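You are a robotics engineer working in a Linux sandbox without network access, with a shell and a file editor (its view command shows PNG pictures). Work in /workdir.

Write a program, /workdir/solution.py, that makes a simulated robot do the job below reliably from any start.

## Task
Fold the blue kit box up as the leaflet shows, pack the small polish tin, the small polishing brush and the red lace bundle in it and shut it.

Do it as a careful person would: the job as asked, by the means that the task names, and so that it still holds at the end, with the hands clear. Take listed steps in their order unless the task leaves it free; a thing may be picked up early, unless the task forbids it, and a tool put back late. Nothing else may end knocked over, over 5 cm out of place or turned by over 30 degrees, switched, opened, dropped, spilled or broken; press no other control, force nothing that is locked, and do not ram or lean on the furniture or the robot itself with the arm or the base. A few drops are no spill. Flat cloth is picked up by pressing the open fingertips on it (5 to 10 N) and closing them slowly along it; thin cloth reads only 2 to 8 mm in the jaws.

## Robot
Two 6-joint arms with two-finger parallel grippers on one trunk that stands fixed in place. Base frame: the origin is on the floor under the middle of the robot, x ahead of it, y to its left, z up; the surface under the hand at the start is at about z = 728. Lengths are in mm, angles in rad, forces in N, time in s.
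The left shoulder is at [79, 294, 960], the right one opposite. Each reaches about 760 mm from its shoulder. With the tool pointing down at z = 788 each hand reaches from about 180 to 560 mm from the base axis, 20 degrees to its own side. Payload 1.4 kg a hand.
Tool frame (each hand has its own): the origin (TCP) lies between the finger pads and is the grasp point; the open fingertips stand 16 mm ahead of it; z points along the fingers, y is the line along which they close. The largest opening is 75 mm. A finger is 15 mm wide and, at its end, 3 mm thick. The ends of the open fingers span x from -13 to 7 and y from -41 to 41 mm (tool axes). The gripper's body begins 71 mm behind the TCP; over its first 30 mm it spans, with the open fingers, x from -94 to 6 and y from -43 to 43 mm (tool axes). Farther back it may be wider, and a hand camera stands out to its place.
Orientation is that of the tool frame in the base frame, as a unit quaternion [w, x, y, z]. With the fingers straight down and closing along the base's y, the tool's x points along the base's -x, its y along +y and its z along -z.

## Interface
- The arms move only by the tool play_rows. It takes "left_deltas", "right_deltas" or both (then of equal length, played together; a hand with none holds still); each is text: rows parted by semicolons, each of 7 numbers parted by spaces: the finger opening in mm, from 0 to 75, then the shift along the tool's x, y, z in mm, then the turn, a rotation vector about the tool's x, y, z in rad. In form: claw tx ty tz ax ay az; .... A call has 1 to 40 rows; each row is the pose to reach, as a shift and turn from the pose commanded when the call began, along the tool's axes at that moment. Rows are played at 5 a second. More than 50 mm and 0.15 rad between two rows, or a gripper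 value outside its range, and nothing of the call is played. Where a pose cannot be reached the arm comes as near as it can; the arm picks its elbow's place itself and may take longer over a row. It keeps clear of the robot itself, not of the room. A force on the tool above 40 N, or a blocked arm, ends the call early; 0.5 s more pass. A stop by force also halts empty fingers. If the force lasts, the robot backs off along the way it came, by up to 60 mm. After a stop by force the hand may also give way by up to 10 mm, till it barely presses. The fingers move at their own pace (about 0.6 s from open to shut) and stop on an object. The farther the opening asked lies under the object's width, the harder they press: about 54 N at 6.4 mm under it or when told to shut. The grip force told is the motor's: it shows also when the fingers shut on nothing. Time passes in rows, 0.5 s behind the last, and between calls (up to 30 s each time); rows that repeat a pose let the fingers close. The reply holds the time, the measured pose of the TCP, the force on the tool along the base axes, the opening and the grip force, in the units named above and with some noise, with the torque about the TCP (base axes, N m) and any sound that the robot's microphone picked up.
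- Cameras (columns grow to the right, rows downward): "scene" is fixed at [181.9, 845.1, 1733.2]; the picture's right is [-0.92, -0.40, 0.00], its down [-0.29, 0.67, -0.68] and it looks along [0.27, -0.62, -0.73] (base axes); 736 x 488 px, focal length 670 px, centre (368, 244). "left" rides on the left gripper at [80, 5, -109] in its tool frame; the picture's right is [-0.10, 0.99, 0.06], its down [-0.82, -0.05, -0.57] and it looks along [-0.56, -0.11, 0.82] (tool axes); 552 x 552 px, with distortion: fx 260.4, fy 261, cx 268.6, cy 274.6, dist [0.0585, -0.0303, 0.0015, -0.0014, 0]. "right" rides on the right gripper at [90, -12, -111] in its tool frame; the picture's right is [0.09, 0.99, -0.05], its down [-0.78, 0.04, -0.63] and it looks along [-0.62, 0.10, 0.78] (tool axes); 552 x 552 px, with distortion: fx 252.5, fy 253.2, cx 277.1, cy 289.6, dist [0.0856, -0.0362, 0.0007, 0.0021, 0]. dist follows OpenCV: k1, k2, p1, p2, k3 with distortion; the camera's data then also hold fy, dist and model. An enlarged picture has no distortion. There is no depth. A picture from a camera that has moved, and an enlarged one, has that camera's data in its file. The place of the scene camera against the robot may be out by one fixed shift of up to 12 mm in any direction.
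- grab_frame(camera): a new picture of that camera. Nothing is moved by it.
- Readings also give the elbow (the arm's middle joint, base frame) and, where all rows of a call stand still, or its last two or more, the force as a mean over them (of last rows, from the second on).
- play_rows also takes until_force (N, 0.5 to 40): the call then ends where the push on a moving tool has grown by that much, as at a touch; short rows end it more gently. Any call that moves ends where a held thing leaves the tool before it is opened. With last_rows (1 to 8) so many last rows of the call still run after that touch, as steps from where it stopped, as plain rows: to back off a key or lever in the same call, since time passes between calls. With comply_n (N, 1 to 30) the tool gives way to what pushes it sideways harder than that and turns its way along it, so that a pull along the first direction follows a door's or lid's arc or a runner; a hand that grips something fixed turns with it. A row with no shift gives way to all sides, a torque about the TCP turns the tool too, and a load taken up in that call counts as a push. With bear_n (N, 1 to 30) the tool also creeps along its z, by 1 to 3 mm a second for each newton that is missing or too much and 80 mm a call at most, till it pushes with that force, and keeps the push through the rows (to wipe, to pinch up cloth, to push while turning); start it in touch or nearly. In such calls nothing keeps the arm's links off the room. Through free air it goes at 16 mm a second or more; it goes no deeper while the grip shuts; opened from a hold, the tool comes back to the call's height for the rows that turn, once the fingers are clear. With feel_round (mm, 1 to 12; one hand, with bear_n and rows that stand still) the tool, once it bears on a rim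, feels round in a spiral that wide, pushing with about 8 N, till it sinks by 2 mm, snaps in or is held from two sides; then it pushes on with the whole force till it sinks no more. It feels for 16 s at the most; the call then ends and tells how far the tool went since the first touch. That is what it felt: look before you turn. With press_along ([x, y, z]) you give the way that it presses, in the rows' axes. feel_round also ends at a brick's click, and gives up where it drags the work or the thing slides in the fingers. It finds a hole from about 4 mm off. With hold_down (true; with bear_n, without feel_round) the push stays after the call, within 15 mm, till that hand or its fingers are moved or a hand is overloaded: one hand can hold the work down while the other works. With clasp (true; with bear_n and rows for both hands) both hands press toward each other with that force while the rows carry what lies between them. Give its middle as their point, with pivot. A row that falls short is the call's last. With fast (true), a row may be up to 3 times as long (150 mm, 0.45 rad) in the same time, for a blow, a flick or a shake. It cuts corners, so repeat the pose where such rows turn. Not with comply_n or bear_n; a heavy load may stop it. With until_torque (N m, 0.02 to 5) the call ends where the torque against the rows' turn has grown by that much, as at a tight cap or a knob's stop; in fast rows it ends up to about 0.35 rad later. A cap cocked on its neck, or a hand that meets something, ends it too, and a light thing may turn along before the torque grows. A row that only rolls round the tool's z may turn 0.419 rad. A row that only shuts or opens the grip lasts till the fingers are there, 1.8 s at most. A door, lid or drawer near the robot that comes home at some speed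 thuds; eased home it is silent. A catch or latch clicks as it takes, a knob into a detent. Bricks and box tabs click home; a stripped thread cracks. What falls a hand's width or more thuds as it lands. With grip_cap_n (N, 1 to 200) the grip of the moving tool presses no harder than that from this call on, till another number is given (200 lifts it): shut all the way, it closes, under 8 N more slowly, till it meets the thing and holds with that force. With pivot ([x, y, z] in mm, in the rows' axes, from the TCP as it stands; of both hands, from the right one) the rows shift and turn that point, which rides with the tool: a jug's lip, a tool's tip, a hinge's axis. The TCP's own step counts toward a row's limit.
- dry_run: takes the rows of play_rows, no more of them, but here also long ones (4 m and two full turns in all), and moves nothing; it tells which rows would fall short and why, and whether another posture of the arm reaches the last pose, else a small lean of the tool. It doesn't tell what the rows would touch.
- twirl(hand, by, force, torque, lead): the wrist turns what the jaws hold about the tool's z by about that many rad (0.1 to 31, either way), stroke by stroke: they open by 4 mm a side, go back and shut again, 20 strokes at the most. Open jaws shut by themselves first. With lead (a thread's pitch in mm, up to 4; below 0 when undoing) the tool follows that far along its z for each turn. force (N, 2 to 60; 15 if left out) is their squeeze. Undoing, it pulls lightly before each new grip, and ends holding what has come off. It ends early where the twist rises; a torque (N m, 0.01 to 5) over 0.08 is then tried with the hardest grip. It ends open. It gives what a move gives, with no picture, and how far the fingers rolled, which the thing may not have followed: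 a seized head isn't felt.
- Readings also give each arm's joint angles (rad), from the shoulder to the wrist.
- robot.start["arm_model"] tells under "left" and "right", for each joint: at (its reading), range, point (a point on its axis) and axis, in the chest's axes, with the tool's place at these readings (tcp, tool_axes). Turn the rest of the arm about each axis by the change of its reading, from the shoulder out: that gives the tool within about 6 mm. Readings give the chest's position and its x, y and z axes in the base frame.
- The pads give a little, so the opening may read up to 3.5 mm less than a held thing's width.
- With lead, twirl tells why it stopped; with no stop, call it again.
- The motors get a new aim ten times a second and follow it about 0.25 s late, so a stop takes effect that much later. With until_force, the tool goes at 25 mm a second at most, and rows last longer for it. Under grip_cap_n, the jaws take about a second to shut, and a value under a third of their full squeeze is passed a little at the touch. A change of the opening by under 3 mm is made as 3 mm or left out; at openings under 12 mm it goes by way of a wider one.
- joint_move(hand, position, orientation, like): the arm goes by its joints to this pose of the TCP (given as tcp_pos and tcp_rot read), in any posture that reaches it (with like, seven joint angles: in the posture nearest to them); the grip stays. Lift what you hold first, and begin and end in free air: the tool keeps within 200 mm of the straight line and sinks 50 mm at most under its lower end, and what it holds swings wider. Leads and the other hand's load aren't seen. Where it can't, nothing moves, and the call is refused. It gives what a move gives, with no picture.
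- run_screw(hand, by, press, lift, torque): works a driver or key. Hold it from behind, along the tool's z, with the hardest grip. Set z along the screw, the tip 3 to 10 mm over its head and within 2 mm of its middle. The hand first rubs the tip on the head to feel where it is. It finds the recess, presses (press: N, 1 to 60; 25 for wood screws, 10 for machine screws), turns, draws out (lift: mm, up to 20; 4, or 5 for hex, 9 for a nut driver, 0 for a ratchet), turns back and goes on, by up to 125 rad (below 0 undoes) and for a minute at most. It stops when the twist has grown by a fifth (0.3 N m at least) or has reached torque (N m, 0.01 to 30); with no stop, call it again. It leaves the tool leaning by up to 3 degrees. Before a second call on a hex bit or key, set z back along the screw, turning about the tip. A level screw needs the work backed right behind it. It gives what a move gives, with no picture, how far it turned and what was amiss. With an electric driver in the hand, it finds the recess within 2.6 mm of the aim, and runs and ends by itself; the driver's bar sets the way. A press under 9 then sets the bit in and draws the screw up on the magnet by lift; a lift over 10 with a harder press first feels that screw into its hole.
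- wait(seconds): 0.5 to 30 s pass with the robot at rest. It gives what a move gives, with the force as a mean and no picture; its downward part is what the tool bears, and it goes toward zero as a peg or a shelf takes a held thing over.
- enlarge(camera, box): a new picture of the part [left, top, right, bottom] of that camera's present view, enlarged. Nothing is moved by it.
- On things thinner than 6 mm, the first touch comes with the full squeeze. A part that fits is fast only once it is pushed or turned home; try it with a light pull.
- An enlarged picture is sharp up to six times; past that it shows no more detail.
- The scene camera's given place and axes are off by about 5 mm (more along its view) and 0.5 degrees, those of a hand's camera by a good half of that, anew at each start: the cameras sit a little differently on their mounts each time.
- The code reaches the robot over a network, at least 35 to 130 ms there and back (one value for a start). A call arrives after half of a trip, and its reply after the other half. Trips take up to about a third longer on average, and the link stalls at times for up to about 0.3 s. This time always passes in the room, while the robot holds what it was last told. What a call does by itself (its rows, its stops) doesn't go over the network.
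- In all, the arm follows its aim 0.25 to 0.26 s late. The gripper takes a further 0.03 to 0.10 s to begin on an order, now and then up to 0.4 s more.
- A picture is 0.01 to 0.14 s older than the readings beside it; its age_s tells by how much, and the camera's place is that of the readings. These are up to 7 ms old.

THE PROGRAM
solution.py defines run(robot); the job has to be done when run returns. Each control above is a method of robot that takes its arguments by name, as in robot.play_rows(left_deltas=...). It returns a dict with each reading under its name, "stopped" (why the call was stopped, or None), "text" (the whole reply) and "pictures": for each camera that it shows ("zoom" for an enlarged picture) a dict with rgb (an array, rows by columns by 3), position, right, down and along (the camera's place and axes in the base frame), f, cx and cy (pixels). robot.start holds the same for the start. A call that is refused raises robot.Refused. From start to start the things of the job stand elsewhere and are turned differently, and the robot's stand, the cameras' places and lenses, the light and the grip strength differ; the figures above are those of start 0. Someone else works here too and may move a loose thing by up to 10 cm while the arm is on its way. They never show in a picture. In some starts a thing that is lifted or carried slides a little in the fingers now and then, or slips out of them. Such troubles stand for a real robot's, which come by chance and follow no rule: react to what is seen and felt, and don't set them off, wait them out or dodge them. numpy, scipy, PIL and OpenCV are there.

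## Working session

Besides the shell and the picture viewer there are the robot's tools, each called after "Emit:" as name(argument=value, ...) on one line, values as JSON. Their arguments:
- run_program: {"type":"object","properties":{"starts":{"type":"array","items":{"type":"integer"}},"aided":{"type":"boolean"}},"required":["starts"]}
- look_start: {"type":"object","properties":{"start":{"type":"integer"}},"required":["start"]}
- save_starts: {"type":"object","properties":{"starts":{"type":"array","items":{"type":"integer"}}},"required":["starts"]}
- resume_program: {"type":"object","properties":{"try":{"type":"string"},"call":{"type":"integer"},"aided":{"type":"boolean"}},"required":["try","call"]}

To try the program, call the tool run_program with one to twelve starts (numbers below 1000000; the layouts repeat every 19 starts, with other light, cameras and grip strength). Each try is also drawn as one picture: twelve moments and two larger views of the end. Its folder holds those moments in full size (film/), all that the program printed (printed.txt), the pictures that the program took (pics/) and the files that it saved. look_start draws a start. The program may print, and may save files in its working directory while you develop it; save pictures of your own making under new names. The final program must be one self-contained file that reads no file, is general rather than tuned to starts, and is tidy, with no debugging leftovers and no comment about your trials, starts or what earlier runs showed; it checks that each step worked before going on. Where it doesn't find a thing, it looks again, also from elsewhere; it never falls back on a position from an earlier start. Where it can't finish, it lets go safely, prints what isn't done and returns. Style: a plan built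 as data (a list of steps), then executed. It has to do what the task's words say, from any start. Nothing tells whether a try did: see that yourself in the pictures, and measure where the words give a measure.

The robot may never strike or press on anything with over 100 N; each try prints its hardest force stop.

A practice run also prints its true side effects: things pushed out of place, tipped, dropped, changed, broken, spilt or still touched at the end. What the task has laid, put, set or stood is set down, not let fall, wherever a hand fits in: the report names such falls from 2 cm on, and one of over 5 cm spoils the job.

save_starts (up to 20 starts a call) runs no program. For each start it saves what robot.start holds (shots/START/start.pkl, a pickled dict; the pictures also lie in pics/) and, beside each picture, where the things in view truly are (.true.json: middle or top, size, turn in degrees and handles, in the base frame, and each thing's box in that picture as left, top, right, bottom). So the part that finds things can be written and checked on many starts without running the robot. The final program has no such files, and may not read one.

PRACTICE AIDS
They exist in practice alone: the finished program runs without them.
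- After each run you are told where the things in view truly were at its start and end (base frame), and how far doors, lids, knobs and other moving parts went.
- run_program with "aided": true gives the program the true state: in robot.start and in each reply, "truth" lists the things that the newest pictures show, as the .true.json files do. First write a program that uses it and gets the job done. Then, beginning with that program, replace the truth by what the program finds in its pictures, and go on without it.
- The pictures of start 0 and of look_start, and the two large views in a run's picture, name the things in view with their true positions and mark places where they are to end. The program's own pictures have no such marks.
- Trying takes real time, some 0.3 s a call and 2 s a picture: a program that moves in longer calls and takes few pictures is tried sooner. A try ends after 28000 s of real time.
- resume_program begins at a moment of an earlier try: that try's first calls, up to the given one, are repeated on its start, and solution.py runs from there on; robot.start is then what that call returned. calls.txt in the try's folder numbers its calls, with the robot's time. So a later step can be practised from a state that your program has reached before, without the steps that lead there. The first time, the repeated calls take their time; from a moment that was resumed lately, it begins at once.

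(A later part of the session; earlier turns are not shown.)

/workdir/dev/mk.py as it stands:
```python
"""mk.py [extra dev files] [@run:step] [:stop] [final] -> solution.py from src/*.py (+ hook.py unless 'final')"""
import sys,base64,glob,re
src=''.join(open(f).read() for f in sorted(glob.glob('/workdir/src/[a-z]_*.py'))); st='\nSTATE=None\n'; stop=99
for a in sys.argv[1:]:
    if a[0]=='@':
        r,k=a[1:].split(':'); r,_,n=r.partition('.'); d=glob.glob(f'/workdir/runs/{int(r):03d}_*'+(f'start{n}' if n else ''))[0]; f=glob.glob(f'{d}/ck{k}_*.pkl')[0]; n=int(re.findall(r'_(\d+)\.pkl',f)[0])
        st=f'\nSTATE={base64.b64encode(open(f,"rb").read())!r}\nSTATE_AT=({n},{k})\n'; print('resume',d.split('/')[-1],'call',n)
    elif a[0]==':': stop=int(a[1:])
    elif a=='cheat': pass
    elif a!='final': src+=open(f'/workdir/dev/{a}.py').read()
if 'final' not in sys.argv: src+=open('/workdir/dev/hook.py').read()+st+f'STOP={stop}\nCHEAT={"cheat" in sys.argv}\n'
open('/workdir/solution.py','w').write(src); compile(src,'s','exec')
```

```bash
cd /workdir; cat src/h_fold.py src/i_shut.py src/z_plan.py
```

```text
# ------------------------------------------------------------------ folding

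HOLDING = pose((46, 0, CARD), aim(33, 0, 90), 20, -27 * Z)


def pry_side(job, hand, rest):
    """Presses the backs of the fingers on the side's cut edge and raises it, so that it stays ajar."""
    def on_edge(angle, inward, upward, out=45):
        return pose(SIDE_HINGE.at(angle, out - .35 * inward, -1.5) - deeper, aim(-angle / 2), 0,
                    SIDE_HINGE.axes(angle) @ (-inward, upward, 0), FINGER_BACK)

    helper, deeper = OTHER[hand], 45 * np.sin(np.radians(rest)) * Z
    job.move({hand: [on_edge(rest, 0, 0, 53).shifted(12 * Z), on_edge(rest, 0, 0, 52), on_edge(rest, 0, -3, 50)]}, step=5)
    job.move({hand: [on_edge(rest, 4, -3), on_edge(rest, 15, -4)],
              helper: [HOLDING, replace(HOLDING, force=HOLDING.force - 6 * X)]}, step=4, hold=2)
    job.move({hand: [on_edge(rest, 15, 0)]}, hold=0)
    for angle in np.arange(rest + 7, 56, 7):
        job.move({hand: [on_edge(angle, np.interp(angle, (28, 42), (15, 13.5)), min(.26 * (angle - rest), 5))]},
                 step=30, turn=.14, hold=0)
        x, _, z = job.where(hand) + deeper - SIDE_HINGE.point
        if np.hypot(x, z) < 30:
            job.move({hand: [on_edge(42, 0, 0), on_edge(42, 0, 0, 75)], helper: [HOLDING]})
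            job.ease_off(helper)
            raise Failed('the fingers slipped off the edge')
        if np.degrees(np.arctan2(z, x)) > 36:
            break
    job.rig.wait(1.5)
    job.move({hand: [on_edge(30, 7, 2.5), on_edge(18, 2, 0), on_edge(18, 0, 0, 55)], helper: [HOLDING]}, step=5)


def fold_side(job, hand):
    """Pries the side ajar, wedges a finger under it and folds it well past upright, since it springs back."""
    def wedge(point, force=(0, 0, 0), lean=45):
        return pose(point, aim(lean), 30, force, (0, -15, 0))

    def folding(angle, out, ahead=0, force=0):
        return pose(SIDE_HINGE.at(angle, out, ahead), aim(np.clip(170 - angle, 15, 45)), 0,
                    SIDE_HINGE.axes(angle)[:, 1] * force, FINGER_BACK)

    helper, rest = OTHER[hand], max(job.box.angles[hand + ' side'], 0)
    job.travel({helper: HOLDING.shifted(17 * Z), hand: pose((150, 0, 25), aim())})
    job.move({helper: [HOLDING.shifted(), HOLDING]}, step=6)
    if rest < 10:
        pry_side(job, hand, rest)
    job.move({hand: [wedge((150, 0, 40), lean=20), wedge((150, 0, 8))]}, turn=.12)
    job.move({hand: [wedge((148, 0, 2), (0, 0, -.5)), wedge((130, 0, 2), (-1, 0, -.5))]}, step=5)
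    push = Push(job, hand)
    for angle in 12, 30, 50, 70, 90:
        axes = SIDE_HINGE.axes(angle)
        push.to(wedge(SIDE_HINGE.at(angle, 33, -1.5), 5 * axes[:, 1]), (-2, -1, -1), (2, 14, 1), axes)
    job.move({hand: [wedge((112, 0, 32), (-1, 0, 0)), wedge((128, 0, 22)), wedge((150, 0, 25)),
                     pose((145, 0, 18), aim(45)), pose((130, 0, 18), aim(45))]}, step=8)
    push = Push(job, hand)
    for angle in 45, 70, 90, 110, 128, 138, 149, 149, 149, 149, 149:
        push.to(folding(angle, 36, -1.5, angle / 35 if angle < 130 else 9), (-2, -1, -1), (2, 12, 1), SIDE_HINGE.axes(angle))
    job.rig.wait(5)
    job.move({hand: [folding(angle, 38) for angle in range(136, 60, -12)]}, step=5)
    job.ease_off(helper)


def fold_ear(job, hand, end):
    """Sweeps an ear in over the floor, pushing low down so that the side stays upright."""
    way = 1 if end == 'back' else -1
    hinge, helper = Hinge((96.5, 63.2 * way, 0), Z * way, Y * way), OTHER[hand]

    def on_ear(angle, out, height, force=1, facing=None):
        facing = angle if facing is None else facing
        axes = aim(np.interp(facing, (50, 110), (30, 15)), 0, np.clip(90 + way * (facing - 90), 10, 100 if way > 0 else 130))
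        return pose(hinge.at(angle, out) + height * Z, axes, 0, force * hinge.axes(angle)[:, 1])

    job.travel({helper: pose((45, 0, 20), aim(26)), hand: pose((125, 106 * way, 12), on_ear(0, 0, 0).axes)}, 70)
    job.hold_down(helper, 20)
    for part in ([(-15, 45, 12), (10, 45, 12), (35, 45, 12)], [(55, 43, 14)], [(75, 40, 18)], [(95, 37, 22)],
                 [(115, 37, 22), (136, 38, 20)]):
        job.move({hand: [on_ear(*spot) for spot in part]}, step=6)
    job.rig.wait(3)
    job.move({hand: [on_ear(angle, 42, 20, 0, 136) for angle in (115, 90, 70, 50)]}, step=8)
    job.ease_off(helper)


def grip_sides(job, grip):
    """Takes a side wall in each hand."""
    job.travel(both(replace(grip.shifted(42 * Z), gap=36)))
    job.move(both([replace(grip, gap=36)]), step=10)
    job.move(both([grip]), hold=4)
    job.expect_card(HANDS)


def release_sides(job, grip):
    job.move(both([replace(grip, gap=30)]), hold=3)
    job.move(both([replace(grip.shifted(42 * Z), gap=30)]))


def carry_tray(job, name):
    """Lifts the tray a little by its sides and sets it on a station."""
    job.station, station, grip = name, job.stations[name], pose((98, 0, 22), aim(12, -90))
    if job.box.is_near(station, 10, 4):
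        return
    grip_sides(job, grip)
    job.move(both([grip.shifted(3 * Z)]))
    job.box = Box((*station.origin[:2], job.box.origin[2]), station.yaw, job.box.angles)
    job.move(both([grip.shifted(3 * Z), grip]), step=8, turn=.04, hold=3)
    release_sides(job, grip)
    job.look({})


def rock(job, hinge, grips):
    """Rocks the tray over a crease, so that the table bends the panel beyond it; takes the first grip that is easy."""
    def strain(grip):
        return sum(arm.strain(placed(job.box, hand, goal)) for hand, arm in job.arms.items()
                   for goal in (grip, grip.shifted(42 * Z), hinge.swing(grip, -46)))

    grip = min(grips, key=strain)
    grip_sides(job, grip)
    job.move(both([replace(hinge.swing(grip, -angle), force=-min(angle / 8, 3) * Z) for angle in np.linspace(0, 46, 6)]))
    job.rig.wait(3)
    job.move(both([hinge.swing(grip, -angle) for angle in np.linspace(46, 0, 7)]))
    release_sides(job, grip)


def start_front_wall(job):
    rock(job, FRONT_HINGE, [pose((98, -20, 20), aim(lean, 90)) for lean in (15, 18, 12, 21, 9)])


def start_back_wall(job):
    rock(job, BACK_HINGE, [pose((98, -12, 20), aim(lean, -90)) for lean in range(37, 18, -3)])


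ROLLING = aim(20, 0, 90)
ROLL_AT = 28.0                              # where along the front wall it is rolled
ASTRIDE = pose((ROLL_AT, -63, 12), ROLLING, 2)


def roll_front_wall(job, hand, curled):
    """Raises the front wall and rolls its inner wall over the ears, down to the floor."""
    def on_inner_wall(wall, curl, out):
        top = FRONT_HINGE.at(wall, 45, 0, -ROLL_AT) + 7 * FRONT_HINGE.axes(wall + min(90, .6 * curl))[:, 0]
        return top + FRONT_HINGE.axes(wall + curl) @ (out, -2.5, 0)

    def raising(wall):
        way, gap = FRONT_HINGE.axes(wall)[:, 1], 30 * (wall > 60)
        if curled > 55:
            return pose(FRONT_HINGE.at(wall, 34, -1.5, -ROLL_AT), rot(X, 22) @ ROLLING, 60, 4 * way, (0, 30, 0))
        return pose(on_inner_wall(wall, curled, 41) - (0, 2, 13), ROLLING, gap, 3 * way, (0, -gap / 2, 0))

    helper, holding, rest = OTHER[hand], pose((43, 5, CARD), aim(27, 0, 15), 0, -30 * Z), job.box.angles['front wall']
    job.travel({helper: holding.shifted(17 * Z), hand: raising(rest).shifted(vec(0, -10, -2))}, 70)
    job.hold_down(helper, 30)
    for angles in (22, 35, 50), (65, 80), (95,):
        push = Push(job, hand)
        for angle in np.maximum(angles, rest):
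            push.to(raising(angle), (-2, -1, -1), (2, 7, 1), FRONT_HINGE.axes(angle))
    for curl in range(30, 166, 15):
        if curl > curled:
            point, way = on_inner_wall(90, curl, 31), FRONT_HINGE.axes(90 + curl)[:, 1]
            gap = min(56, point[1] + 84)
            job.move({hand: [pose(point, ROLLING, gap, 7 * way, (0, -gap / 2, 0))],
                      helper: [replace(holding, force=holding.force - 4 * max(way[1], 0) * Y)]}, step=6)
            if np.linalg.norm(job.arms[hand].lag()) > 22:
                raise Failed('the inner wall does not roll over')
    job.move({hand: [ASTRIDE]}, hold=5)
    job.ease_off(helper)


def lock_front_wall(job, hand):
    """Squeezes the rolled wall with one hand and presses on it with the other, till both tabs have clicked."""
    helper, on_top, arm = OTHER[hand], pose((60, -60, 48), aim(32)), job.arms[hand]
    curled = job.box.angles['wall top'] + job.box.angles['inner wall']
    if curled < 150 or job.box.angles['front wall'] < 75:
        job.rig.clicks = 0
        roll_front_wall(job, hand, min(curled, 115))
    else:
        job.travel({hand: replace(ASTRIDE, gap=56), helper: on_top.shifted(17 * Z)}, 70)
    for press in 30, 32, 34:
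        job.move({hand: [ASTRIDE]}, hold=5)
        for _ in range(3):
            if arm.gap > 9.3:
                job.move({hand: [ASTRIDE.shifted(4 * Z), replace(ASTRIDE, force=-1.5 * Z), ASTRIDE]}, hold=5)
        if arm.gap < 7:
            raise Failed('the rolled wall is not between the fingers')
        job.follow(hand, ASTRIDE)
        job.travel({helper: on_top}, 65)
        job.move({helper: [replace(on_top, force=-press * Z)]}, hold=5)
        job.rig.move({hand: [replace(arm.goal, gap=44)]}, hold=4)
        job.ease_off(helper)
        if job.rig.clicks >= 2:
            break
    job.rig.move({hand: [arm.goal.shifted(58 * Z)]})
    if job.rig.clicks < 2:
        raise Failed('the tabs have not clicked home')


def start_wings(job):
    """Takes a lid wing in each hand and turns them up, one after the other."""
    def on_wing(angle, gap=0, off=(0, 0, 0)):
        return BACK_HINGE.swing(pose(WING_HINGE.at(angle, 20) + off - 2 * Y, aim(90 - angle) @ rot(Y, -12), gap), slope)

    slope = job.box.angles['back wall']
    job.travel(both(on_wing(35, 50, (25, 0, -8))))
    job.move(both([on_wing(35, 50, (-8, 0, -12))]), step=10)
    job.move(both([on_wing(35, 30, (-3, 0, -9)), on_wing(35, 15, (0, 0, -4)), on_wing(35)]), hold=4)
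    job.expect_card(HANDS)
    for right, left in ((60, 80, 105), (35, 35, 35)), ((85, 65, 55, 55), (55, 75, 90, 105)):
        job.move({RIGHT: [*map(on_wing, right)], LEFT: [*map(on_wing, left)]}, hold=6)
    job.move({RIGHT: [on_wing(57)], LEFT: [on_wing(80), on_wing(57)]})
    job.move(both([on_wing(57, 14)]), hold=3)
    job.move(both([on_wing(57, 14, (22, 0, 34))]))


def fold_wing(job, hand):
    """Presses the lid on the table and folds a wing almost flat on it; it springs back to upright."""
    def facing(angle):
        return rot(X, 22) @ aim(np.clip(170 - angle, 20, 52))

    helper, holding, slope = OTHER[hand], aim(42, -30, 90), job.box.angles['back wall']
    way_down = [pose(BACK_HINGE.at(angle, 70, off, 25), holding) for angle, off in ((slope, 15), (slope / 2, 1.5), (0, 1.5))]
    job.travel({helper: way_down[0], hand: pose((144, 180, 50), facing(0))})
    job.move({helper: way_down[1:]}, step=6)
    job.hold_down(helper, 16)
    job.move({hand: [pose((135, 180, 15), facing(0)), pose((118, 180, 15), facing(0))]}, step=8, hold=2)
    push, reached = Push(job, hand), 50
    for _ in range(16):
        angle = min(reached + 20, 153)
        axes, force = WING_HINGE.axes(angle), (angle - 45) / 16
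        push.to(pose(WING_HINGE.at(angle, 27.5, .37 * force - 1.5), facing(angle), 0, force * axes[:, 1], FINGER_BACK),
                (-1, 0, 0), (1, force + 8, 0), axes, hold=2)
        x, _, z = job.where(hand, FINGER_BACK) - WING_HINGE.at(angle, 0, .37 * force - 1.5)
        reached = np.degrees(np.arctan2(z, x)) % 360
        if reached > 148:
            break
    job.rig.wait(3)
    job.move({hand: [pose(WING_HINGE.at(angle, 30), facing(angle)) for angle in range(150, 50, -15)]}, step=5)
    job.move({hand: [pose((144, 180, 40), facing(0))]})
    job.move({helper: way_down[::-1]}, step=6)


def on_lid(back, lid, goal):
    """A goal told from the lid's crease as if the lid stood upright, at these angles of back wall and lid."""
    turn = rot(X, back + lid - 90)
    return Goal(BACK_HINGE.at(back, 45) + turn @ goal.tip, turn @ goal.axes, goal.gap, turn @ goal.force)


def raise_back_and_fold_flap(job, hand):
    """Forks the flap, swings back wall and lid upright, then grips the flap and turns it in."""
    def forking(angle):
        return rot(Z, np.interp(angle, (20, 80), (-25, 0))) @ aim(55, 0, np.interp(angle, (20, 90), (10, 90)))

    def under_flap(angle, along, force=0):
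        return pose(BACK_HINGE.at(angle, 186, -1.5, along), forking(angle), 50, force * BACK_HINGE.axes(angle)[:, 1], (0, -25, 0))

    def on_flap(back, lid, flap, gap=0):
        return on_lid(back, lid, pose((30, 0, 123) + 14 * rot(X, flap) @ Z, rot(X, flap) @ forking(90), gap))

    helper, low = OTHER[hand], job.box.angles['back wall'] - 6.5
    job.travel({helper: pose((45, -22, 20), aim(28, -40, 70)), hand: under_flap(low, 140)}, 100)
    job.hold_down(helper, 24)
    job.move({hand: [under_flap(low, 64)]}, step=10)
    job.move({hand: [under_flap(angle, np.interp(angle, (35, 80), (60, 30)), 1.5) for angle in np.linspace(low + 11, 96, 6)]})
    job.move({hand: [on_lid(90, 8, pose((30, -12, 137), forking(90), 26)), on_flap(90, 8, 0)]}, hold=6)
    job.expect_card([hand])
    job.move({hand: [on_flap(75, 0, 40), on_flap(60, 0, 80), on_flap(42, 0, 116)]}, hold=2)
    job.rig.wait(2.5)
    job.move({hand: [on_flap(47, 0, 66)]})
    job.move({hand: [on_flap(47, 0, 66, 16)]}, hold=3)
    job.move({hand: [on_flap(47, 0, 66, 16).drawn_back(100)]})
    job.ease_off(helper)


# ----------------------------------------------------------------- shutting

FAR_TIP, NEAR_TIP = (4, -20, 0), (4, 20, 0)
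WALL_GRIP = pose((79, -63.2, 41.5), aim(57, 0, 90), 2)
LID_HINGE = Hinge((0, 72, 48), -X, -Y)


def lower_lid(job, hand):
    """One hand holds the front wall while the other swings the lid over, till the wings are in."""
    def behind_lid(back, lid, off=0, force=(0, 0, 0), aside=0):
        back, lid = np.maximum((back, lid), np.minimum(rest, (88, 68)))
        total = back + lid
        toward = np.interp(total, (50, 90), (-20, 0))
        spot = on_lid(back, lid, pose((np.interp(total, (50, 85), (55, 0)) + aside, 2 + off, 98), UPRIGHT)).tip
        return pose(spot, aim(55, toward, toward + np.interp(total, (90, 136, 158), (0, 40, 64))), 40, force, FAR_TIP)

    helper, rest = OTHER[hand], (job.box.angles['back wall'], job.box.angles['lid'])
    job.travel({helper: replace(WALL_GRIP.shifted(22 * Z), gap=28), hand: behind_lid(*rest, 28, aside=75)}, 100)
    job.move({helper: [replace(WALL_GRIP, gap=28)]}, step=10, hold=3)
    job.move({helper: [WALL_GRIP]}, hold=4)
    job.expect_card([helper], 3 * CARD)
    job.move({hand: [behind_lid(*rest, 28)], helper: [replace(WALL_GRIP, force=-8 * Z)]}, step=10)
    push = BracedPush(job, hand)
    job.move({hand: [behind_lid(55, 8, 14, (0, -.7, .3)), behind_lid(70, 10, 5, (0, -1.2, 0))]}, step=10, hold=2)
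    job.move({hand: [behind_lid(85, 13, 0, (0, -1.7, 0))]}, step=10, hold=2)
    for lid, y, z in (26, -1.7, -.7), (39, -1.4, -1.5), (50, -1, -2), (60, -.7, -2.2), (68, -.5, -2.2):
        for _ in range(2):
            push.to(behind_lid(88, lid, 0, (0, y, z)), (-1, -3, -4), (1, 0, 1))


def rolled(by):
    """The hand lies along the lid; rolling it takes the near finger down in front of the flap."""
    return rot(X, np.interp(by, (0, 30), (0, 18))) @ aim(55, 0, np.interp(by, (-22, 0, 30), (64, 90, 105)))


def backing(point, force=(0, 0, 0)):
    return pose(point, aim(20), 70, force, (4, -35, 0))


def hold_lid_ajar(job, hand, out):
    """The far finger keeps the lid where the wings are in and the flap still clears the wall."""
    push = BracedPush(job, hand)
    for by in -8, 4, 4:
        push.to(pose(LID_HINGE.at(21.5, out), rolled(by), 40, -1.8 * Z, FAR_TIP), (-.5, -1, -5), (.5, .5, 1))


def tuck_flap(job, hand):
    """The near finger pushes the flap over the wall, then takes it down; tells whether it got behind the wall."""
    def push_to(y, z, inward, downward):
        by = np.interp(z, (55, 66, 73, 82), (28, 25, 21, 10))
        push.to(pose((0, y, z), rolled(by), 40, (0, inward, -downward), NEAR_TIP), (-1.5, 0, -7), (.5, 12, 0))
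        return job.where(hand, NEAR_TIP)[1:]

    push = BracedPush(job, hand)
    for stage in (-56, 82, 1, 1), (-53, 81, 2, .8), (-47, 78, 4, .6), (-47, 77, 4, .6):
        y, z = push_to(*stage)
    for _ in range(5):
        if y < -48:
            y, z = push_to(-44, 75, 5.2, .6)
    for _ in range(14):
        if y > -53 and z > 53:
            y, z = push_to(-45, max(z - 6, 48), 5, 1.6)
    return y > -53 and z < 56


def press_lid(job, hand):
    """Tells whether the lid went all the way down."""
    spot, push = job.where(hand, FAR_TIP), BracedPush(job, hand)
    for by in 20, 0, -15:
        push.go(pose(spot, rolled(by), 44, -2 * Z, FAR_TIP))
    for z in 60, 54, 54, 50, 50, 50:
        push.to(pose((0, spot[1] - 3, z), rolled(-15), 44, -2 * Z, FAR_TIP), (-.5, -.3, -6), (.5, .5, 0))
    job.rig.wait(4)
    return job.where(hand, FAR_TIP)[2] < 54


def shut_lid(job, hand):
    """One hand works the lid and its flap; once the wings are in, the other one backs the box up."""
    helper, opened = OTHER[hand], replace(WALL_GRIP, gap=20)
    lower_lid(job, hand)
    out = np.linalg.norm((job.where(hand, FAR_TIP) - LID_HINGE.point)[1:])
    hold_lid_ajar(job, hand, out)
    job.move({helper: [WALL_GRIP, opened]}, hold=2)
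    job.move({helper: [opened.shifted(vec(25, 0, 20)), pose((140, -50, 75), opened.axes, 20), pose((135, 85, 70), aim(30, 0, 30), 50),
                       backing((35, 84, 50)), backing((35, 80, 8))]}, turn=.12)
    job.move({helper: [backing((35, 75, 2)), backing((35, 75, 0), -8 * Z)]}, step=5)
    for _ in range(3):
        with suppress(Slipped):
            hold_lid_ajar(job, hand, out)
            if tuck_flap(job, hand) and press_lid(job, hand):
                break
    else:
        raise Failed('the flap does not go in')
    job.ease_off(hand)
    job.move({helper: [backing((35, 75, 0)), backing((35, 88, 10)), backing((60, 90, 90))]})


# ----------------------------------------------------------------- the plan

@dataclass
class Step:
    name: str
    action: callable
    arguments: tuple = ()
    creases: dict = field(default_factory=dict)     # the least, the likely and the greatest angle after the step
    tries: int = 3
    by_sight: bool = True                           # whether the angles alone tell that it has worked


FOLDING_ORDER = RIGHT, LEFT
PACKING_ORDER = TIN, BRUSH, LACES
PLAN = [
    Step('look over the table', survey),
    *[Step(f'set the {thing.name} out of the way', make_room, (thing,), tries=5) for thing in THINGS],
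    Step('bring the flat box in front of the robot', bring_blank, ('sides',), tries=5),
    Step('gauge the hands against the box', gauge),
    *[Step(f'fold the {hand} side up', fold_side, (hand,),
           {hand + ' side': (76, 84, 105), hand + ' front ear': (-60, -13, 60), hand + ' back ear': (-60, -13, 60)}, tries=8)
      for hand in FOLDING_ORDER],
    *[Step(f'fold the {hand} back ear in', fold_ear, (hand, 'back'), {hand + ' back ear': (72, 87, 115)}) for hand in FOLDING_ORDER],
    Step('loosen the back wall', start_back_wall, (), {'back wall': (12, 18, 50)}),
    Step('move the tray to where the front wall can be worked', carry_tray, ('front',)),
    *[Step(f'fold the {hand} front ear in', fold_ear, (hand, 'front'), {hand + ' front ear': (72, 87, 115)}) for hand in FOLDING_ORDER],
    Step('loosen the front wall', start_front_wall, (), {'front wall': (13, 21, 60)}),
    Step('roll the front wall over and lock it', lock_front_wall, (RIGHT,),
         {'front wall': (82, 89.5, 98), 'wall top': (60, 84, 110), 'inner wall': (75, 95, 120)}, by_sight=False),
    Step('move the tray to where the lid can be worked', carry_tray, ('lid',)),
    Step('loosen the lid wings', start_wings, (), {hand + ' wing': (35, 54, 125) for hand in HANDS}),
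    *[Step(f'fold the {hand} lid wing in', fold_wing, (hand,), {hand + ' wing': (87, 96, 135)}) for hand in FOLDING_ORDER],
    Step('raise the back wall and fold the flap in', raise_back_and_fold_flap, (RIGHT,),
         {'back wall': (25, 41, 70), 'lid': (-15, 2, 30), 'flap': (48, 63, 100)}),
    *[Step(f'pack the {thing.name}', pack, PACKING_ORDER[:count], tries=6) for count, thing in enumerate(PACKING_ORDER, 1)],
    Step('shut the lid', shut_lid, (RIGHT,), {'back wall': (78, 87, 98), 'lid': (85, 94, 130), 'flap': (45, 86, 130)}),
]


def perform(job, step):
    """Does the step, after putting the box back on its station if it has strayed."""
    if job.station and step.action is not carry_tray and not job.box.is_near(job.stations[job.station], 25, 8):
        upright = all(job.box.angles[hand + ' side'] > 65 for hand in HANDS)
        (carry_tray if upright else bring_blank)(job, job.station)
    step.action(job, *step.arguments)


def measure(job, step):
    job.look({crease: likely for crease, (_, likely, _) in step.creases.items()})


def check_creases(job, step):
    for crease, (least, _, greatest) in step.creases.items():
        if not least <= job.box.angles[crease] <= greatest:
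            raise Failed(f'the {crease} stands at {job.box.angles[crease]:.0f} degrees')


def succeeds(job, step, action):
    try:
        action(job, step)
        return True
    except (Failed, job.rig.robot.Refused) as trouble:
        print(f'{step.name}: {trouble}')
        job.let_go()
        return False


def attempt(job, step):
    """Folding steps are judged by the angles that they leave; the other steps check themselves."""
    for _ in range(step.tries):
        done = succeeds(job, step, perform)
        if step.creases or job.station and not done:
            if not any(succeeds(job, step, measure) for _ in range(2)):
                return False
        if (done or step.creases and step.by_sight) and succeeds(job, step, check_creases):
            return True
    return False


def execute(job, steps):
    for index, step in enumerate(steps):
        if not attempt(job, step):
            print('Not done:', '; '.join(left.name for left in steps[index:]))
            return
    print('The box is folded, packed and shut.')


def run(robot):
    execute(Job(robot), PLAN)
```

```bash
cd /workdir; python3 dev/mk.py final; wc solution.py; python3 -m pyflakes solution.py 2>&1 | head; cat dev/hook.py
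```

```text
 1983 12129 97693 solution.py
python3.13: No module named pyflakes

# ---- dev hook
import pickle,base64,io,types,sys,time
np.set_printoptions(precision=1,suppress=True,linewidth=200)
SHORT=lambda n:''.join(w[0] for w in n.split())
TNAME=lambda c:'blue kit box '+c.replace('wing','lid wing').replace('flap','lid flap')
NAMES={'polish tin':'small polish tin','polishing brush':'small polishing brush','lace bundle':'red lace bundle'}
class D: pass
def L(*a): print(*a,file=D.log,flush=True)
def print(*a,_p=print,**k):
    _p(*a,**k)
    if 'file' not in k: L(*a)
class Count:
    def __init__(s,r): s.r=r; s.n=0; s.start=r.start; s.Refused=r.Refused; s.truth={}; s.note(r.start); s.clock=0
    def note(s,r):
        s.seen={t['name']:t for t in r.get('truth') or []}; s.truth.update(s.seen); s.clock=r.get('clock',s.__dict__.get('clock'))
        for h in HANDS:
            if h+'_force' in r: s.__dict__.setdefault('force',{})[h]=np.linalg.norm(r[h+'_force'])
        for l in r.get('text','').split('\n'):
            if 'heard' in l or 'stopped' in l or 'out of reach' in l: L('  >>',l[:260])
        return r
    def __getattr__(s,k):
        def f(**kw): s.n+=1; return s.note(getattr(s.r,k)(**kw))
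        return f
class P(pickle.Pickler):
    def persistent_id(s,o):
        if isinstance(o,Count): return 'robot'
        if isinstance(o,(type,types.FunctionType)) and globals().get(o.__name__) is o: return o.__name__
        if isinstance(o,Thing): return [k for k in ('TIN','BRUSH','LACES') if globals()[k] is o][0]
class U(pickle.Unpickler):
    def persistent_load(s,k): return D.robot if k=='robot' else globals()[k]
def dumps(o):
    import zlib
    f=io.BytesIO(); P(f,4).dump(o); return zlib.compress(f.getvalue())
def true_box(job):
    T=D.robot.truth; b=T.get('blue kit box')
    if not b: return None
    yaw=b['yaw']; ax=D.robot.seen.get('blue kit box front wall',{}).get('axis')
    if ax: yaw+=wrap(np.degrees(np.arctan2(ax[1],ax[0]))+180-yaw)
    return Box((*b['centre'][:2],b['foot_top_z'][0]),yaw,{c:T.get(TNAME(c),{}).get('now',0) for c in CREASES})
def compare(job,tag=''):
    t=true_box(job); b=job.box
    if b is None: return
    if t is None: return L('  fit',tag,b.origin,'%.1f'%b.yaw,' '.join('%s=%.0f'%(SHORT(c),b.angles[c]) for c in CREASES if abs(b.angles[c])>2))
    L('  fit',tag,t.origin,'%.1f'%t.yaw,'err',b.origin-t.origin,'%.1f'%wrap(b.yaw-t.yaw),' '.join('%s=%.0f'%(SHORT(c),t.angles[c])+('(%+.0f)'%(b.angles[c]-t.angles[c]) if abs(b.angles[c]-t.angles[c])>2.5 else '') for c in CREASES if abs(t.angles[c])>2 or abs(b.angles[c])>2.5))
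def wrapm(cls,name):
    def deco(f):
        old=getattr(cls,name); setattr(cls,name,lambda s,*a,**k:f(old,s,*a,**k))
    return deco
@wrapm(Rig,'move')
def _(old,rig,paths,*a,**k):
    job=D.job; fr=sys._getframe(2); who=[]
    while fr and fr.f_code.co_name not in('succeeds','attempt','run'):
        if fr.f_code.co_name not in('move','go','to','<lambda>','_'): who.append(fr.f_code.co_name[:9])
        fr=fr.f_back
    fine=subdivide({h:a.goal for h,a in rig.arms.items()},paths,20,.1); B={h:[rig.arms[h].balls(g) for g in fine[h]] for h in fine}; n=len(next(iter(B.values()))); warn=''
    bc=min(body_clearance(b) for h in B for b in B[h]); ac=min(clearance(*[B[h][i] if h in B else rig.arms[h].balls(rig.arms[h].goal) for h in HANDS]) for i in range(n))
    if bc<3: warn+=' !!body%.0f'%bc
    if ac<0: warn+=' !!arms%.0f'%ac
    for h in fine:
        q=np.array([rig.arms[h].solve(g) for g in fine[h]]); ex=np.maximum(q-JOINT_HIGH,JOINT_LOW-q).max(0)
        if ex.max()>0: warn+=' !!%sJ%d+%.2f'%(h[0],ex.argmax()+1,ex.max())
    try: old(rig,paths,*a,**k)
    finally:
        s=''
        if job.box is not None:
            for h in paths:
                a=rig.arms[h]; r=lambda v:','.join('%.0f'%x for x in v)
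                s+=' %s(%s lag %s%s g%.1f)'%(h[0],r(job.where(h)),r(job.local(h,a.goal.tip-a.pose()[0])),' F '+r(job.local(h,a.goal.force)) if a.goal.force.any() else '',a.gap)
        warn+=''.join(' !!%sF%.0f'%(h[0],f) for h,f in D.robot.force.items() if f>36.5)
        s+=''.join(' %sF%.0f'%(h[0],f) for h,f in D.robot.force.items() if 28<f<=36.5)
        t=true_box(job)
        if t:
            s+=''.join(' %s=%.0f'%(SHORT(c),t.angles[c]) for c in CREASES if abs(t.angles[c]-D.last.angles[c])>1.5)
            for c in CREASES:
                if abs(t.angles[c]-D.last.angles[c])>1.5: D.last.angles[c]=t.angles[c]
            if np.linalg.norm((t.origin-D.last.origin)[:2])>1.5 or abs(t.yaw-D.last.yaw)>1: s+=' box%.0f,%.0f,%.1f'%(*t.origin[:2],t.yaw); D.last.origin,D.last.yaw=t.origin,t.yaw
        L('   ',D.robot.n,who[0] if who else '',s.replace('-0,','0,').replace('-0 ','0 ')+warn)
@wrapm(View,'__init__')
def _(old,v,pic,arm,other):
    old(v,pic,arm,other); v.n=D.robot.n
    D.shots[D.robot.n]=(arm.name,{k:x for k,x in pic.items() if k!='rgb'},{a.name:(a.joints,a.sense,a.gap,a.error) for a in (arm,other)},dict(D.robot.truth),dict(D.robot.seen),D.k,D.job.box and (D.job.box.origin.copy(),D.job.box.yaw,dict(D.job.box.angles)))
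    pickle.dump(D.shots,open('shots.pkl','wb'))
@wrapm(Job,'look')
def _(old,job,expected):
    D.looks[D.robot.n]=expected; pickle.dump(D.looks,open('looks.pkl','wb'))
    r=old(job,expected); compare(job,D.robot.n); t=true_box(job)
    if CHEAT and t: job.box=Box((*t.origin[:2]+job.__dict__.setdefault('off',job.box.origin[:2]-t.origin[:2]),job.box.origin[2]),t.yaw+job.__dict__.setdefault('offy',job.box.yaw-t.yaw),t.angles)
    return r
_attempt=attempt
def attempt(job,step):
    D.job=job; D.k=k=PLAN.index(step); L('##',k,step.name,'t=%.0f'%D.robot.clock,'cpu %.0f'%time.process_time())
    if k>=STOP: raise StopIteration
    r=_attempt(job,step); compare(job,'end')
    if k==0: L('  stations',[s.origin[:2] for s in job.stations.values()],job.turning_point)
    open(f'ck{k+1}_{D.robot.n}.pkl','wb').write(dumps(job)); return r
def run(robot):
    import zlib
    D.log=open('log.txt','w'); D.robot=robot=Count(robot); D.last=Box((0,0,0),0); D.shots={}; D.looks={}; k=0
    if STATE: job=U(io.BytesIO(zlib.decompress(base64.b64decode(STATE)))).load(); robot.n,k=STATE_AT
    else: job=Job(robot)
    if not hasattr(job,'station'): job.station=None if k<5 else 'sides' if k<12 else 'front' if k<17 else 'lid'
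    try: execute(job,PLAN[k:])
    except StopIteration: pass
    L('## end t=%.0f'%robot.clock,'calls',robot.n)
_find_thing=find_thing
def find_thing(thing,views,grid,z,*a):
    p=_find_thing(thing,views,grid,z,*a); t=D.robot.truth.get(NAMES[thing.name])
    L('  find',thing.name,len(views),p and (p.at[:2],int(p.heading)),t and (t['centre'],t['yaw']),p and t and (p.at-t['centre'])[:2]); return p
```

Emit:
run_program(starts=[210,214,215,216,218,219,220,223,224,225,226])

```text
start 210: the program ran to its end; ended at 1166 s after 515 calls; force stops 0; side effects: none; picture: runs/075_start210/film.png
truly, at the start (base frame, mm): blue kit box middle [324.0, 42.0, 725.0], turned -97.0 degrees; small polish tin middle [360.0, 237.0, 733.0], turned -152.0 degrees; blue kit box inside top [326.0, 41.0, 726.0], turned -97.0 degrees; small polishing brush middle [595.0, 180.0, 734.0], turned -62.0 degrees; red lace bundle middle [331.0, -351.0, 732.0], turned 87.0 degrees; blue kit box left side middle [338.0, 160.0, 725.0], turned to 0.0 degrees (shut 90.0, open 0.0); blue kit box left back ear middle [426.0, 150.0, 725.0], turned to 0.0 degrees (shut 90.0, open 0.0); blue kit box left front ear middle [246.0, 170.0, 725.0], turned to -0.0 degrees (shut 90.0, open 0.0); blue kit box right side middle [310.0, -77.0, 725.0], turned to 0.0 degrees (shut 90.0, open 0.0); blue kit box back wall middle [413.0, 31.0, 725.0], turned to -0.0 degrees (shut 90.0, open 0.0); blue kit box left lid wing middle [511.0, 129.0, 725.0], turned to 0.0 degrees (shut 90.0, open 0.0); blue kit box front wall middle [235.0, 52.0, 725.0], turned to -0.0 degrees (shut 90.0, open 0.0); blue kit box right back ear middle [398.0, -87.0, 725.0], turned to 0.0 degrees (shut 90.0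, open 0.0); blue kit box right front ear middle [219.0, -66.0, 725.0], turned to -0.0 degrees (shut 90.0, open 0.0); blue kit box wall top middle [210.0, 55.0, 725.0], turned to -0.0 degrees (shut 90.0, open 0.0); blue kit box inner wall middle [184.0, 58.0, 725.0], turned to -0.0 degrees (shut 90.0, open 0.0)
truly, at the end (base frame, mm): blue kit box middle [362.0, 16.0, 725.0], turned -89.0 degrees; blue kit box inside top [363.0, 16.0, 726.0], turned -89.0 degrees; blue kit box right lid wing middle [368.0, -74.0, 752.0], turned to 96.6 degrees (shut 90.0, open 0.0); blue kit box right side middle [363.0, -81.0, 747.0], turned to 89.7 degrees (shut 90.0, open 0.0); blue kit box left lid wing middle [365.0, 106.0, 752.0], turned to 95.9 degrees (shut 90.0, open 0.0); blue kit box left side middle [361.0, 112.0, 747.0], turned to 89.7 degrees (shut 90.0, open 0.0); blue kit box right front ear middle [299.0, -53.0, 747.0], turned to 89.6 degrees (shut 90.0, open 0.0); blue kit box left front ear middle [298.0, 83.0, 747.0], turned to 89.6 degrees (shut 90.0, open 0.0); blue kit box lid middle [369.0, 16.0, 768.0], turned to 93.9 degrees (shut 90.0, open 0.0); blue kit box wall top middle [298.0, 15.0, 770.0], turned to 88.5 degrees (shut 90.0, open 0.0); blue kit box lid flap middle [307.0, 15.0, 749.0], turned to 85.6 degrees (shut 90.0, open 0.0); blue kit box front wall middle [295.0, 15.0, 747.0], turned to 89.3 degrees (shut 90.0, open 0.0); blue kit box back wall middle [429.0, 17.0, 747.0], turned to 87.3 degrees (shut 90.0, open 0.0); box leaflet middle [748.0, -123.0, 856.0], turned -103.0 degrees
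truly, parts that move: blue kit box left side turns from 90 (shut) to 0 (open) degrees: 0 at the start, 0 to 147 on the way, 89.7 at the end; blue kit box left back ear turns from 90 (shut) to 0 (open) degrees: 0 at the start, -29.5 to 156.3 on the way, 89.4 at the end; blue kit box left front ear turns from 90 (shut) to 0 (open) degrees: -0 at the start, -29.6 to 152.1 on the way, 89.6 at the end; blue kit box right side turns from 90 (shut) to 0 (open) degrees: 0 at the start, 0 to 146.6 on the way, 89.7 at the end; blue kit box back wall turns from 90 (shut) to 0 (open) degrees: -0 at the start, -0.2 to 90.6 on the way, 87.3 at the end; blue kit box left lid wing turns from 90 (shut) to 0 (open) degrees: 0 at the start, 0 to 166 on the way, 95.9 at the end; blue kit box front wall turns from 90 (shut) to 0 (open) degrees: -0 at the start, -0 to 90.8 on the way, 89.3 at the end; blue kit box right back ear turns from 90 (shut) to 0 (open) degrees: 0 at the start, -27.9 to 157.5 on the way, 89.4 at the end
The box is folded, packed and shut.

start 214: the program ran to its end; ended at 1190 s after 526 calls; force stops 0; side effects: none; picture: runs/075_start214/film.png
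truly, at the start (base frame, mm): blue kit box middle [482.0, 106.0, 730.0], turned -16.0 degrees; small polish tin middle [364.0, 406.0, 738.0], turned -130.0 degrees; blue kit box inside top [483.0, 108.0, 731.0], turned -16.0 degrees; small polishing brush middle [459.0, 476.0, 739.0], turned 10.0 degrees; red lace bundle middle [356.0, -141.0, 737.0], turned -4.0 degrees; blue kit box left lid wing middle [425.0, 305.0, 730.0], turned to 0.0 degrees (shut 90.0, open 0.0); blue kit box left back ear middle [391.0, 224.0, 730.0], turned to 0.0 degrees (shut 90.0, open 0.0); blue kit box left front ear middle [343.0, 50.0, 730.0], turned to -0.0 degrees (shut 90.0, open 0.0); blue kit box left side middle [367.0, 138.0, 730.0], turned to 0.0 degrees (shut 90.0, open 0.0); blue kit box inner wall middle [444.0, -29.0, 730.0], turned to 0.0 degrees (shut 90.0, open 0.0); blue kit box wall top middle [451.0, -4.0, 730.0], turned to -0.0 degrees (shut 90.0, open 0.0); blue kit box lid middle [529.0, 273.0, 730.0], turned to -0.0 degrees (shut 90.0, open 0.0); blue kit box front wall middle [458.0, 20.0, 730.0], turned to -0.0 degrees (shut 90.0, open 0.0); blue kit box lid flap middle [550.0, 350.0, 730.0], turned to 0.0 degrees (shut 90.0, open 0.0); blue kit box back wall middle [506.0, 192.0, 730.0], turned to -0.0 degrees (shut 90.0, open 0.0); shaped foam pad middle [473.0, -217.0, 733.0], turned 21.0 degrees
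truly, at the end (base frame, mm): blue kit box middle [391.0, 17.0, 730.0], turned -90.0 degrees; blue kit box inside top [393.0, 17.0, 731.0], turned -90.0 degrees; blue kit box left lid wing middle [395.0, 107.0, 757.0], turned to 97.4 degrees (shut 90.0, open 0.0); blue kit box right lid wing middle [396.0, -74.0, 757.0], turned to 94.0 degrees (shut 90.0, open 0.0); blue kit box left side middle [391.0, 113.0, 752.0], turned to 89.8 degrees (shut 90.0, open 0.0); blue kit box right side middle [392.0, -80.0, 752.0], turned to 89.9 degrees (shut 90.0, open 0.0); blue kit box left front ear middle [327.0, 84.0, 752.0], turned to 89.6 degrees (shut 90.0, open 0.0); blue kit box right front ear middle [328.0, -52.0, 752.0], turned to 89.6 degrees (shut 90.0, open 0.0); blue kit box lid middle [398.0, 17.0, 774.0], turned to 93.3 degrees (shut 90.0, open 0.0); blue kit box wall top middle [328.0, 16.0, 775.0], turned to 88.6 degrees (shut 90.0, open 0.0); blue kit box lid flap middle [336.0, 17.0, 755.0], turned to 86.2 degrees (shut 90.0, open 0.0); blue kit box front wall middle [324.0, 16.0, 752.0], turned to 89.3 degrees (shut 90.0, open 0.0); shaped foam pad middle [473.0, -217.0, 733.0], turned 21.0 degrees; blue kit box back wall middle [459.0, 17.0, 752.0], turned to 87.2 degrees (shut 90.0, open 0.0); red lock pin middle [392.0, -337.0, 737.0], turned -120.0 degrees; small white sole middle [555.0, -327.0, 733.0], turned 29.0 degrees
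truly, parts that move: blue kit box left lid wing turns from 90 (shut) to 0 (open) degrees: 0 at the start, 0 to 169 on the way, 97.4 at the end; blue kit box left back ear turns from 90 (shut) to 0 (open) degrees: 0 at the start, -27.9 to 156.1 on the way, 89.4 at the end; blue kit box left front ear turns from 90 (shut) to 0 (open) degrees: -0 at the start, -27.9 to 151.6 on the way, 89.6 at the end; blue kit box left side turns from 90 (shut) to 0 (open) degrees: 0 at the start, 0 to 146.6 on the way, 89.8 at the end; blue kit box inner wall turns from 90 (shut) to 0 (open) degrees: 0 at the start, 0 to 108.7 on the way, 90.5 at the end; blue kit box wall top turns from 90 (shut) to 0 (open) degrees: -0 at the start, -0 to 98.3 on the way, 88.6 at the end; blue kit box lid turns from 90 (shut) to 0 (open) degrees: -0 at the start, -1.6 to 93.4 on the way, 93.3 at the end; blue kit box front wall turns from 90 (shut) to 0 (open) degrees: -0 at the start, -0 to 90.8 on the way, 89.3 at the end
roll the front wall over and lock it: a move was cut short (right hand out of reach, approached as far as the arm can: row 1 (row 1: the arm can't take that pose from this posture; short by 0.0 mm and 0.052 rad))
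The box is folded, packed and shut.

start 215: the program ran to its end; ended at 1088 s after 486 calls; force stops 0; side effects: none; picture: runs/075_start215/film.png
truly, at the start (base frame, mm): blue kit box middle [394.0, 36.0, 741.0], turned -90.0 degrees; small polish tin middle [453.0, 265.0, 749.0], turned 18.0 degrees; blue kit box inside top [396.0, 36.0, 742.0], turned -90.0 degrees; small polishing brush middle [353.0, 343.0, 750.0], turned 163.0 degrees; red lace bundle middle [319.0, -270.0, 748.0], turned -14.0 degrees; blue kit box right front ear middle [302.0, -83.0, 741.0], turned to -0.0 degrees (shut 90.0, open 0.0); blue kit box left front ear middle [303.0, 155.0, 741.0], turned to -0.0 degrees (shut 90.0, open 0.0); blue kit box left side middle [395.0, 155.0, 741.0], turned to 0.0 degrees (shut 90.0, open 0.0); blue kit box right side middle [393.0, -84.0, 741.0], turned to 0.0 degrees (shut 90.0, open 0.0); blue kit box front wall middle [305.0, 36.0, 741.0], turned to -0.0 degrees (shut 90.0, open 0.0); blue kit box wall top middle [279.0, 36.0, 741.0], turned to -0.0 degrees (shut 90.0, open 0.0); blue kit box inner wall middle [254.0, 37.0, 741.0], turned to 0.0 degrees (shut 90.0, open 0.0); blue kit box left back ear middle [484.0, 154.0, 741.0], turned to 0.0 degrees (shut 90.0, open 0.0); blue kit box right back ear middle [482.0, -84.0, 741.0], turned to 0.0 degrees (shut 90.0, open 0.0); blue kit box back wall middle [483.0, 35.0, 741.0], turned to -0.0 degrees (shut 90.0, open 0.0); blue kit box left lid wing middle [571.0, 143.0, 741.0], turned to 0.0 degrees (shut 90.0, open 0.0)
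truly, at the end (base frame, mm): blue kit box middle [382.0, 22.0, 741.0], turned -89.0 degrees; blue kit box inside top [383.0, 22.0, 742.0], turned -89.0 degrees; blue kit box right lid wing middle [388.0, -69.0, 767.0], turned to 93.5 degrees (shut 90.0, open 0.0); blue kit box right side middle [383.0, -75.0, 763.0], turned to 89.6 degrees (shut 90.0, open 0.0); blue kit box left side middle [380.0, 118.0, 763.0], turned to 89.8 degrees (shut 90.0, open 0.0); blue kit box left lid wing middle [385.0, 111.0, 767.0], turned to 99.6 degrees (shut 90.0, open 0.0); blue kit box right front ear middle [319.0, -47.0, 763.0], turned to 89.6 degrees (shut 90.0, open 0.0); blue kit box left front ear middle [317.0, 89.0, 763.0], turned to 89.6 degrees (shut 90.0, open 0.0); blue kit box lid middle [389.0, 22.0, 783.0], turned to 94.8 degrees (shut 90.0, open 0.0); blue kit box wall top middle [318.0, 21.0, 786.0], turned to 88.6 degrees (shut 90.0, open 0.0); blue kit box lid flap middle [326.0, 21.0, 763.0], turned to 84.8 degrees (shut 90.0, open 0.0); blue kit box front wall middle [315.0, 21.0, 763.0], turned to 89.3 degrees (shut 90.0, open 0.0); blue kit box back wall middle [449.0, 23.0, 763.0], turned to 87.4 degrees (shut 90.0, open 0.0); shaped foam pad middle [396.0, -389.0, 744.0], turned 15.0 degrees; box leaflet middle [767.0, 67.0, 872.0], turned -90.0 degrees
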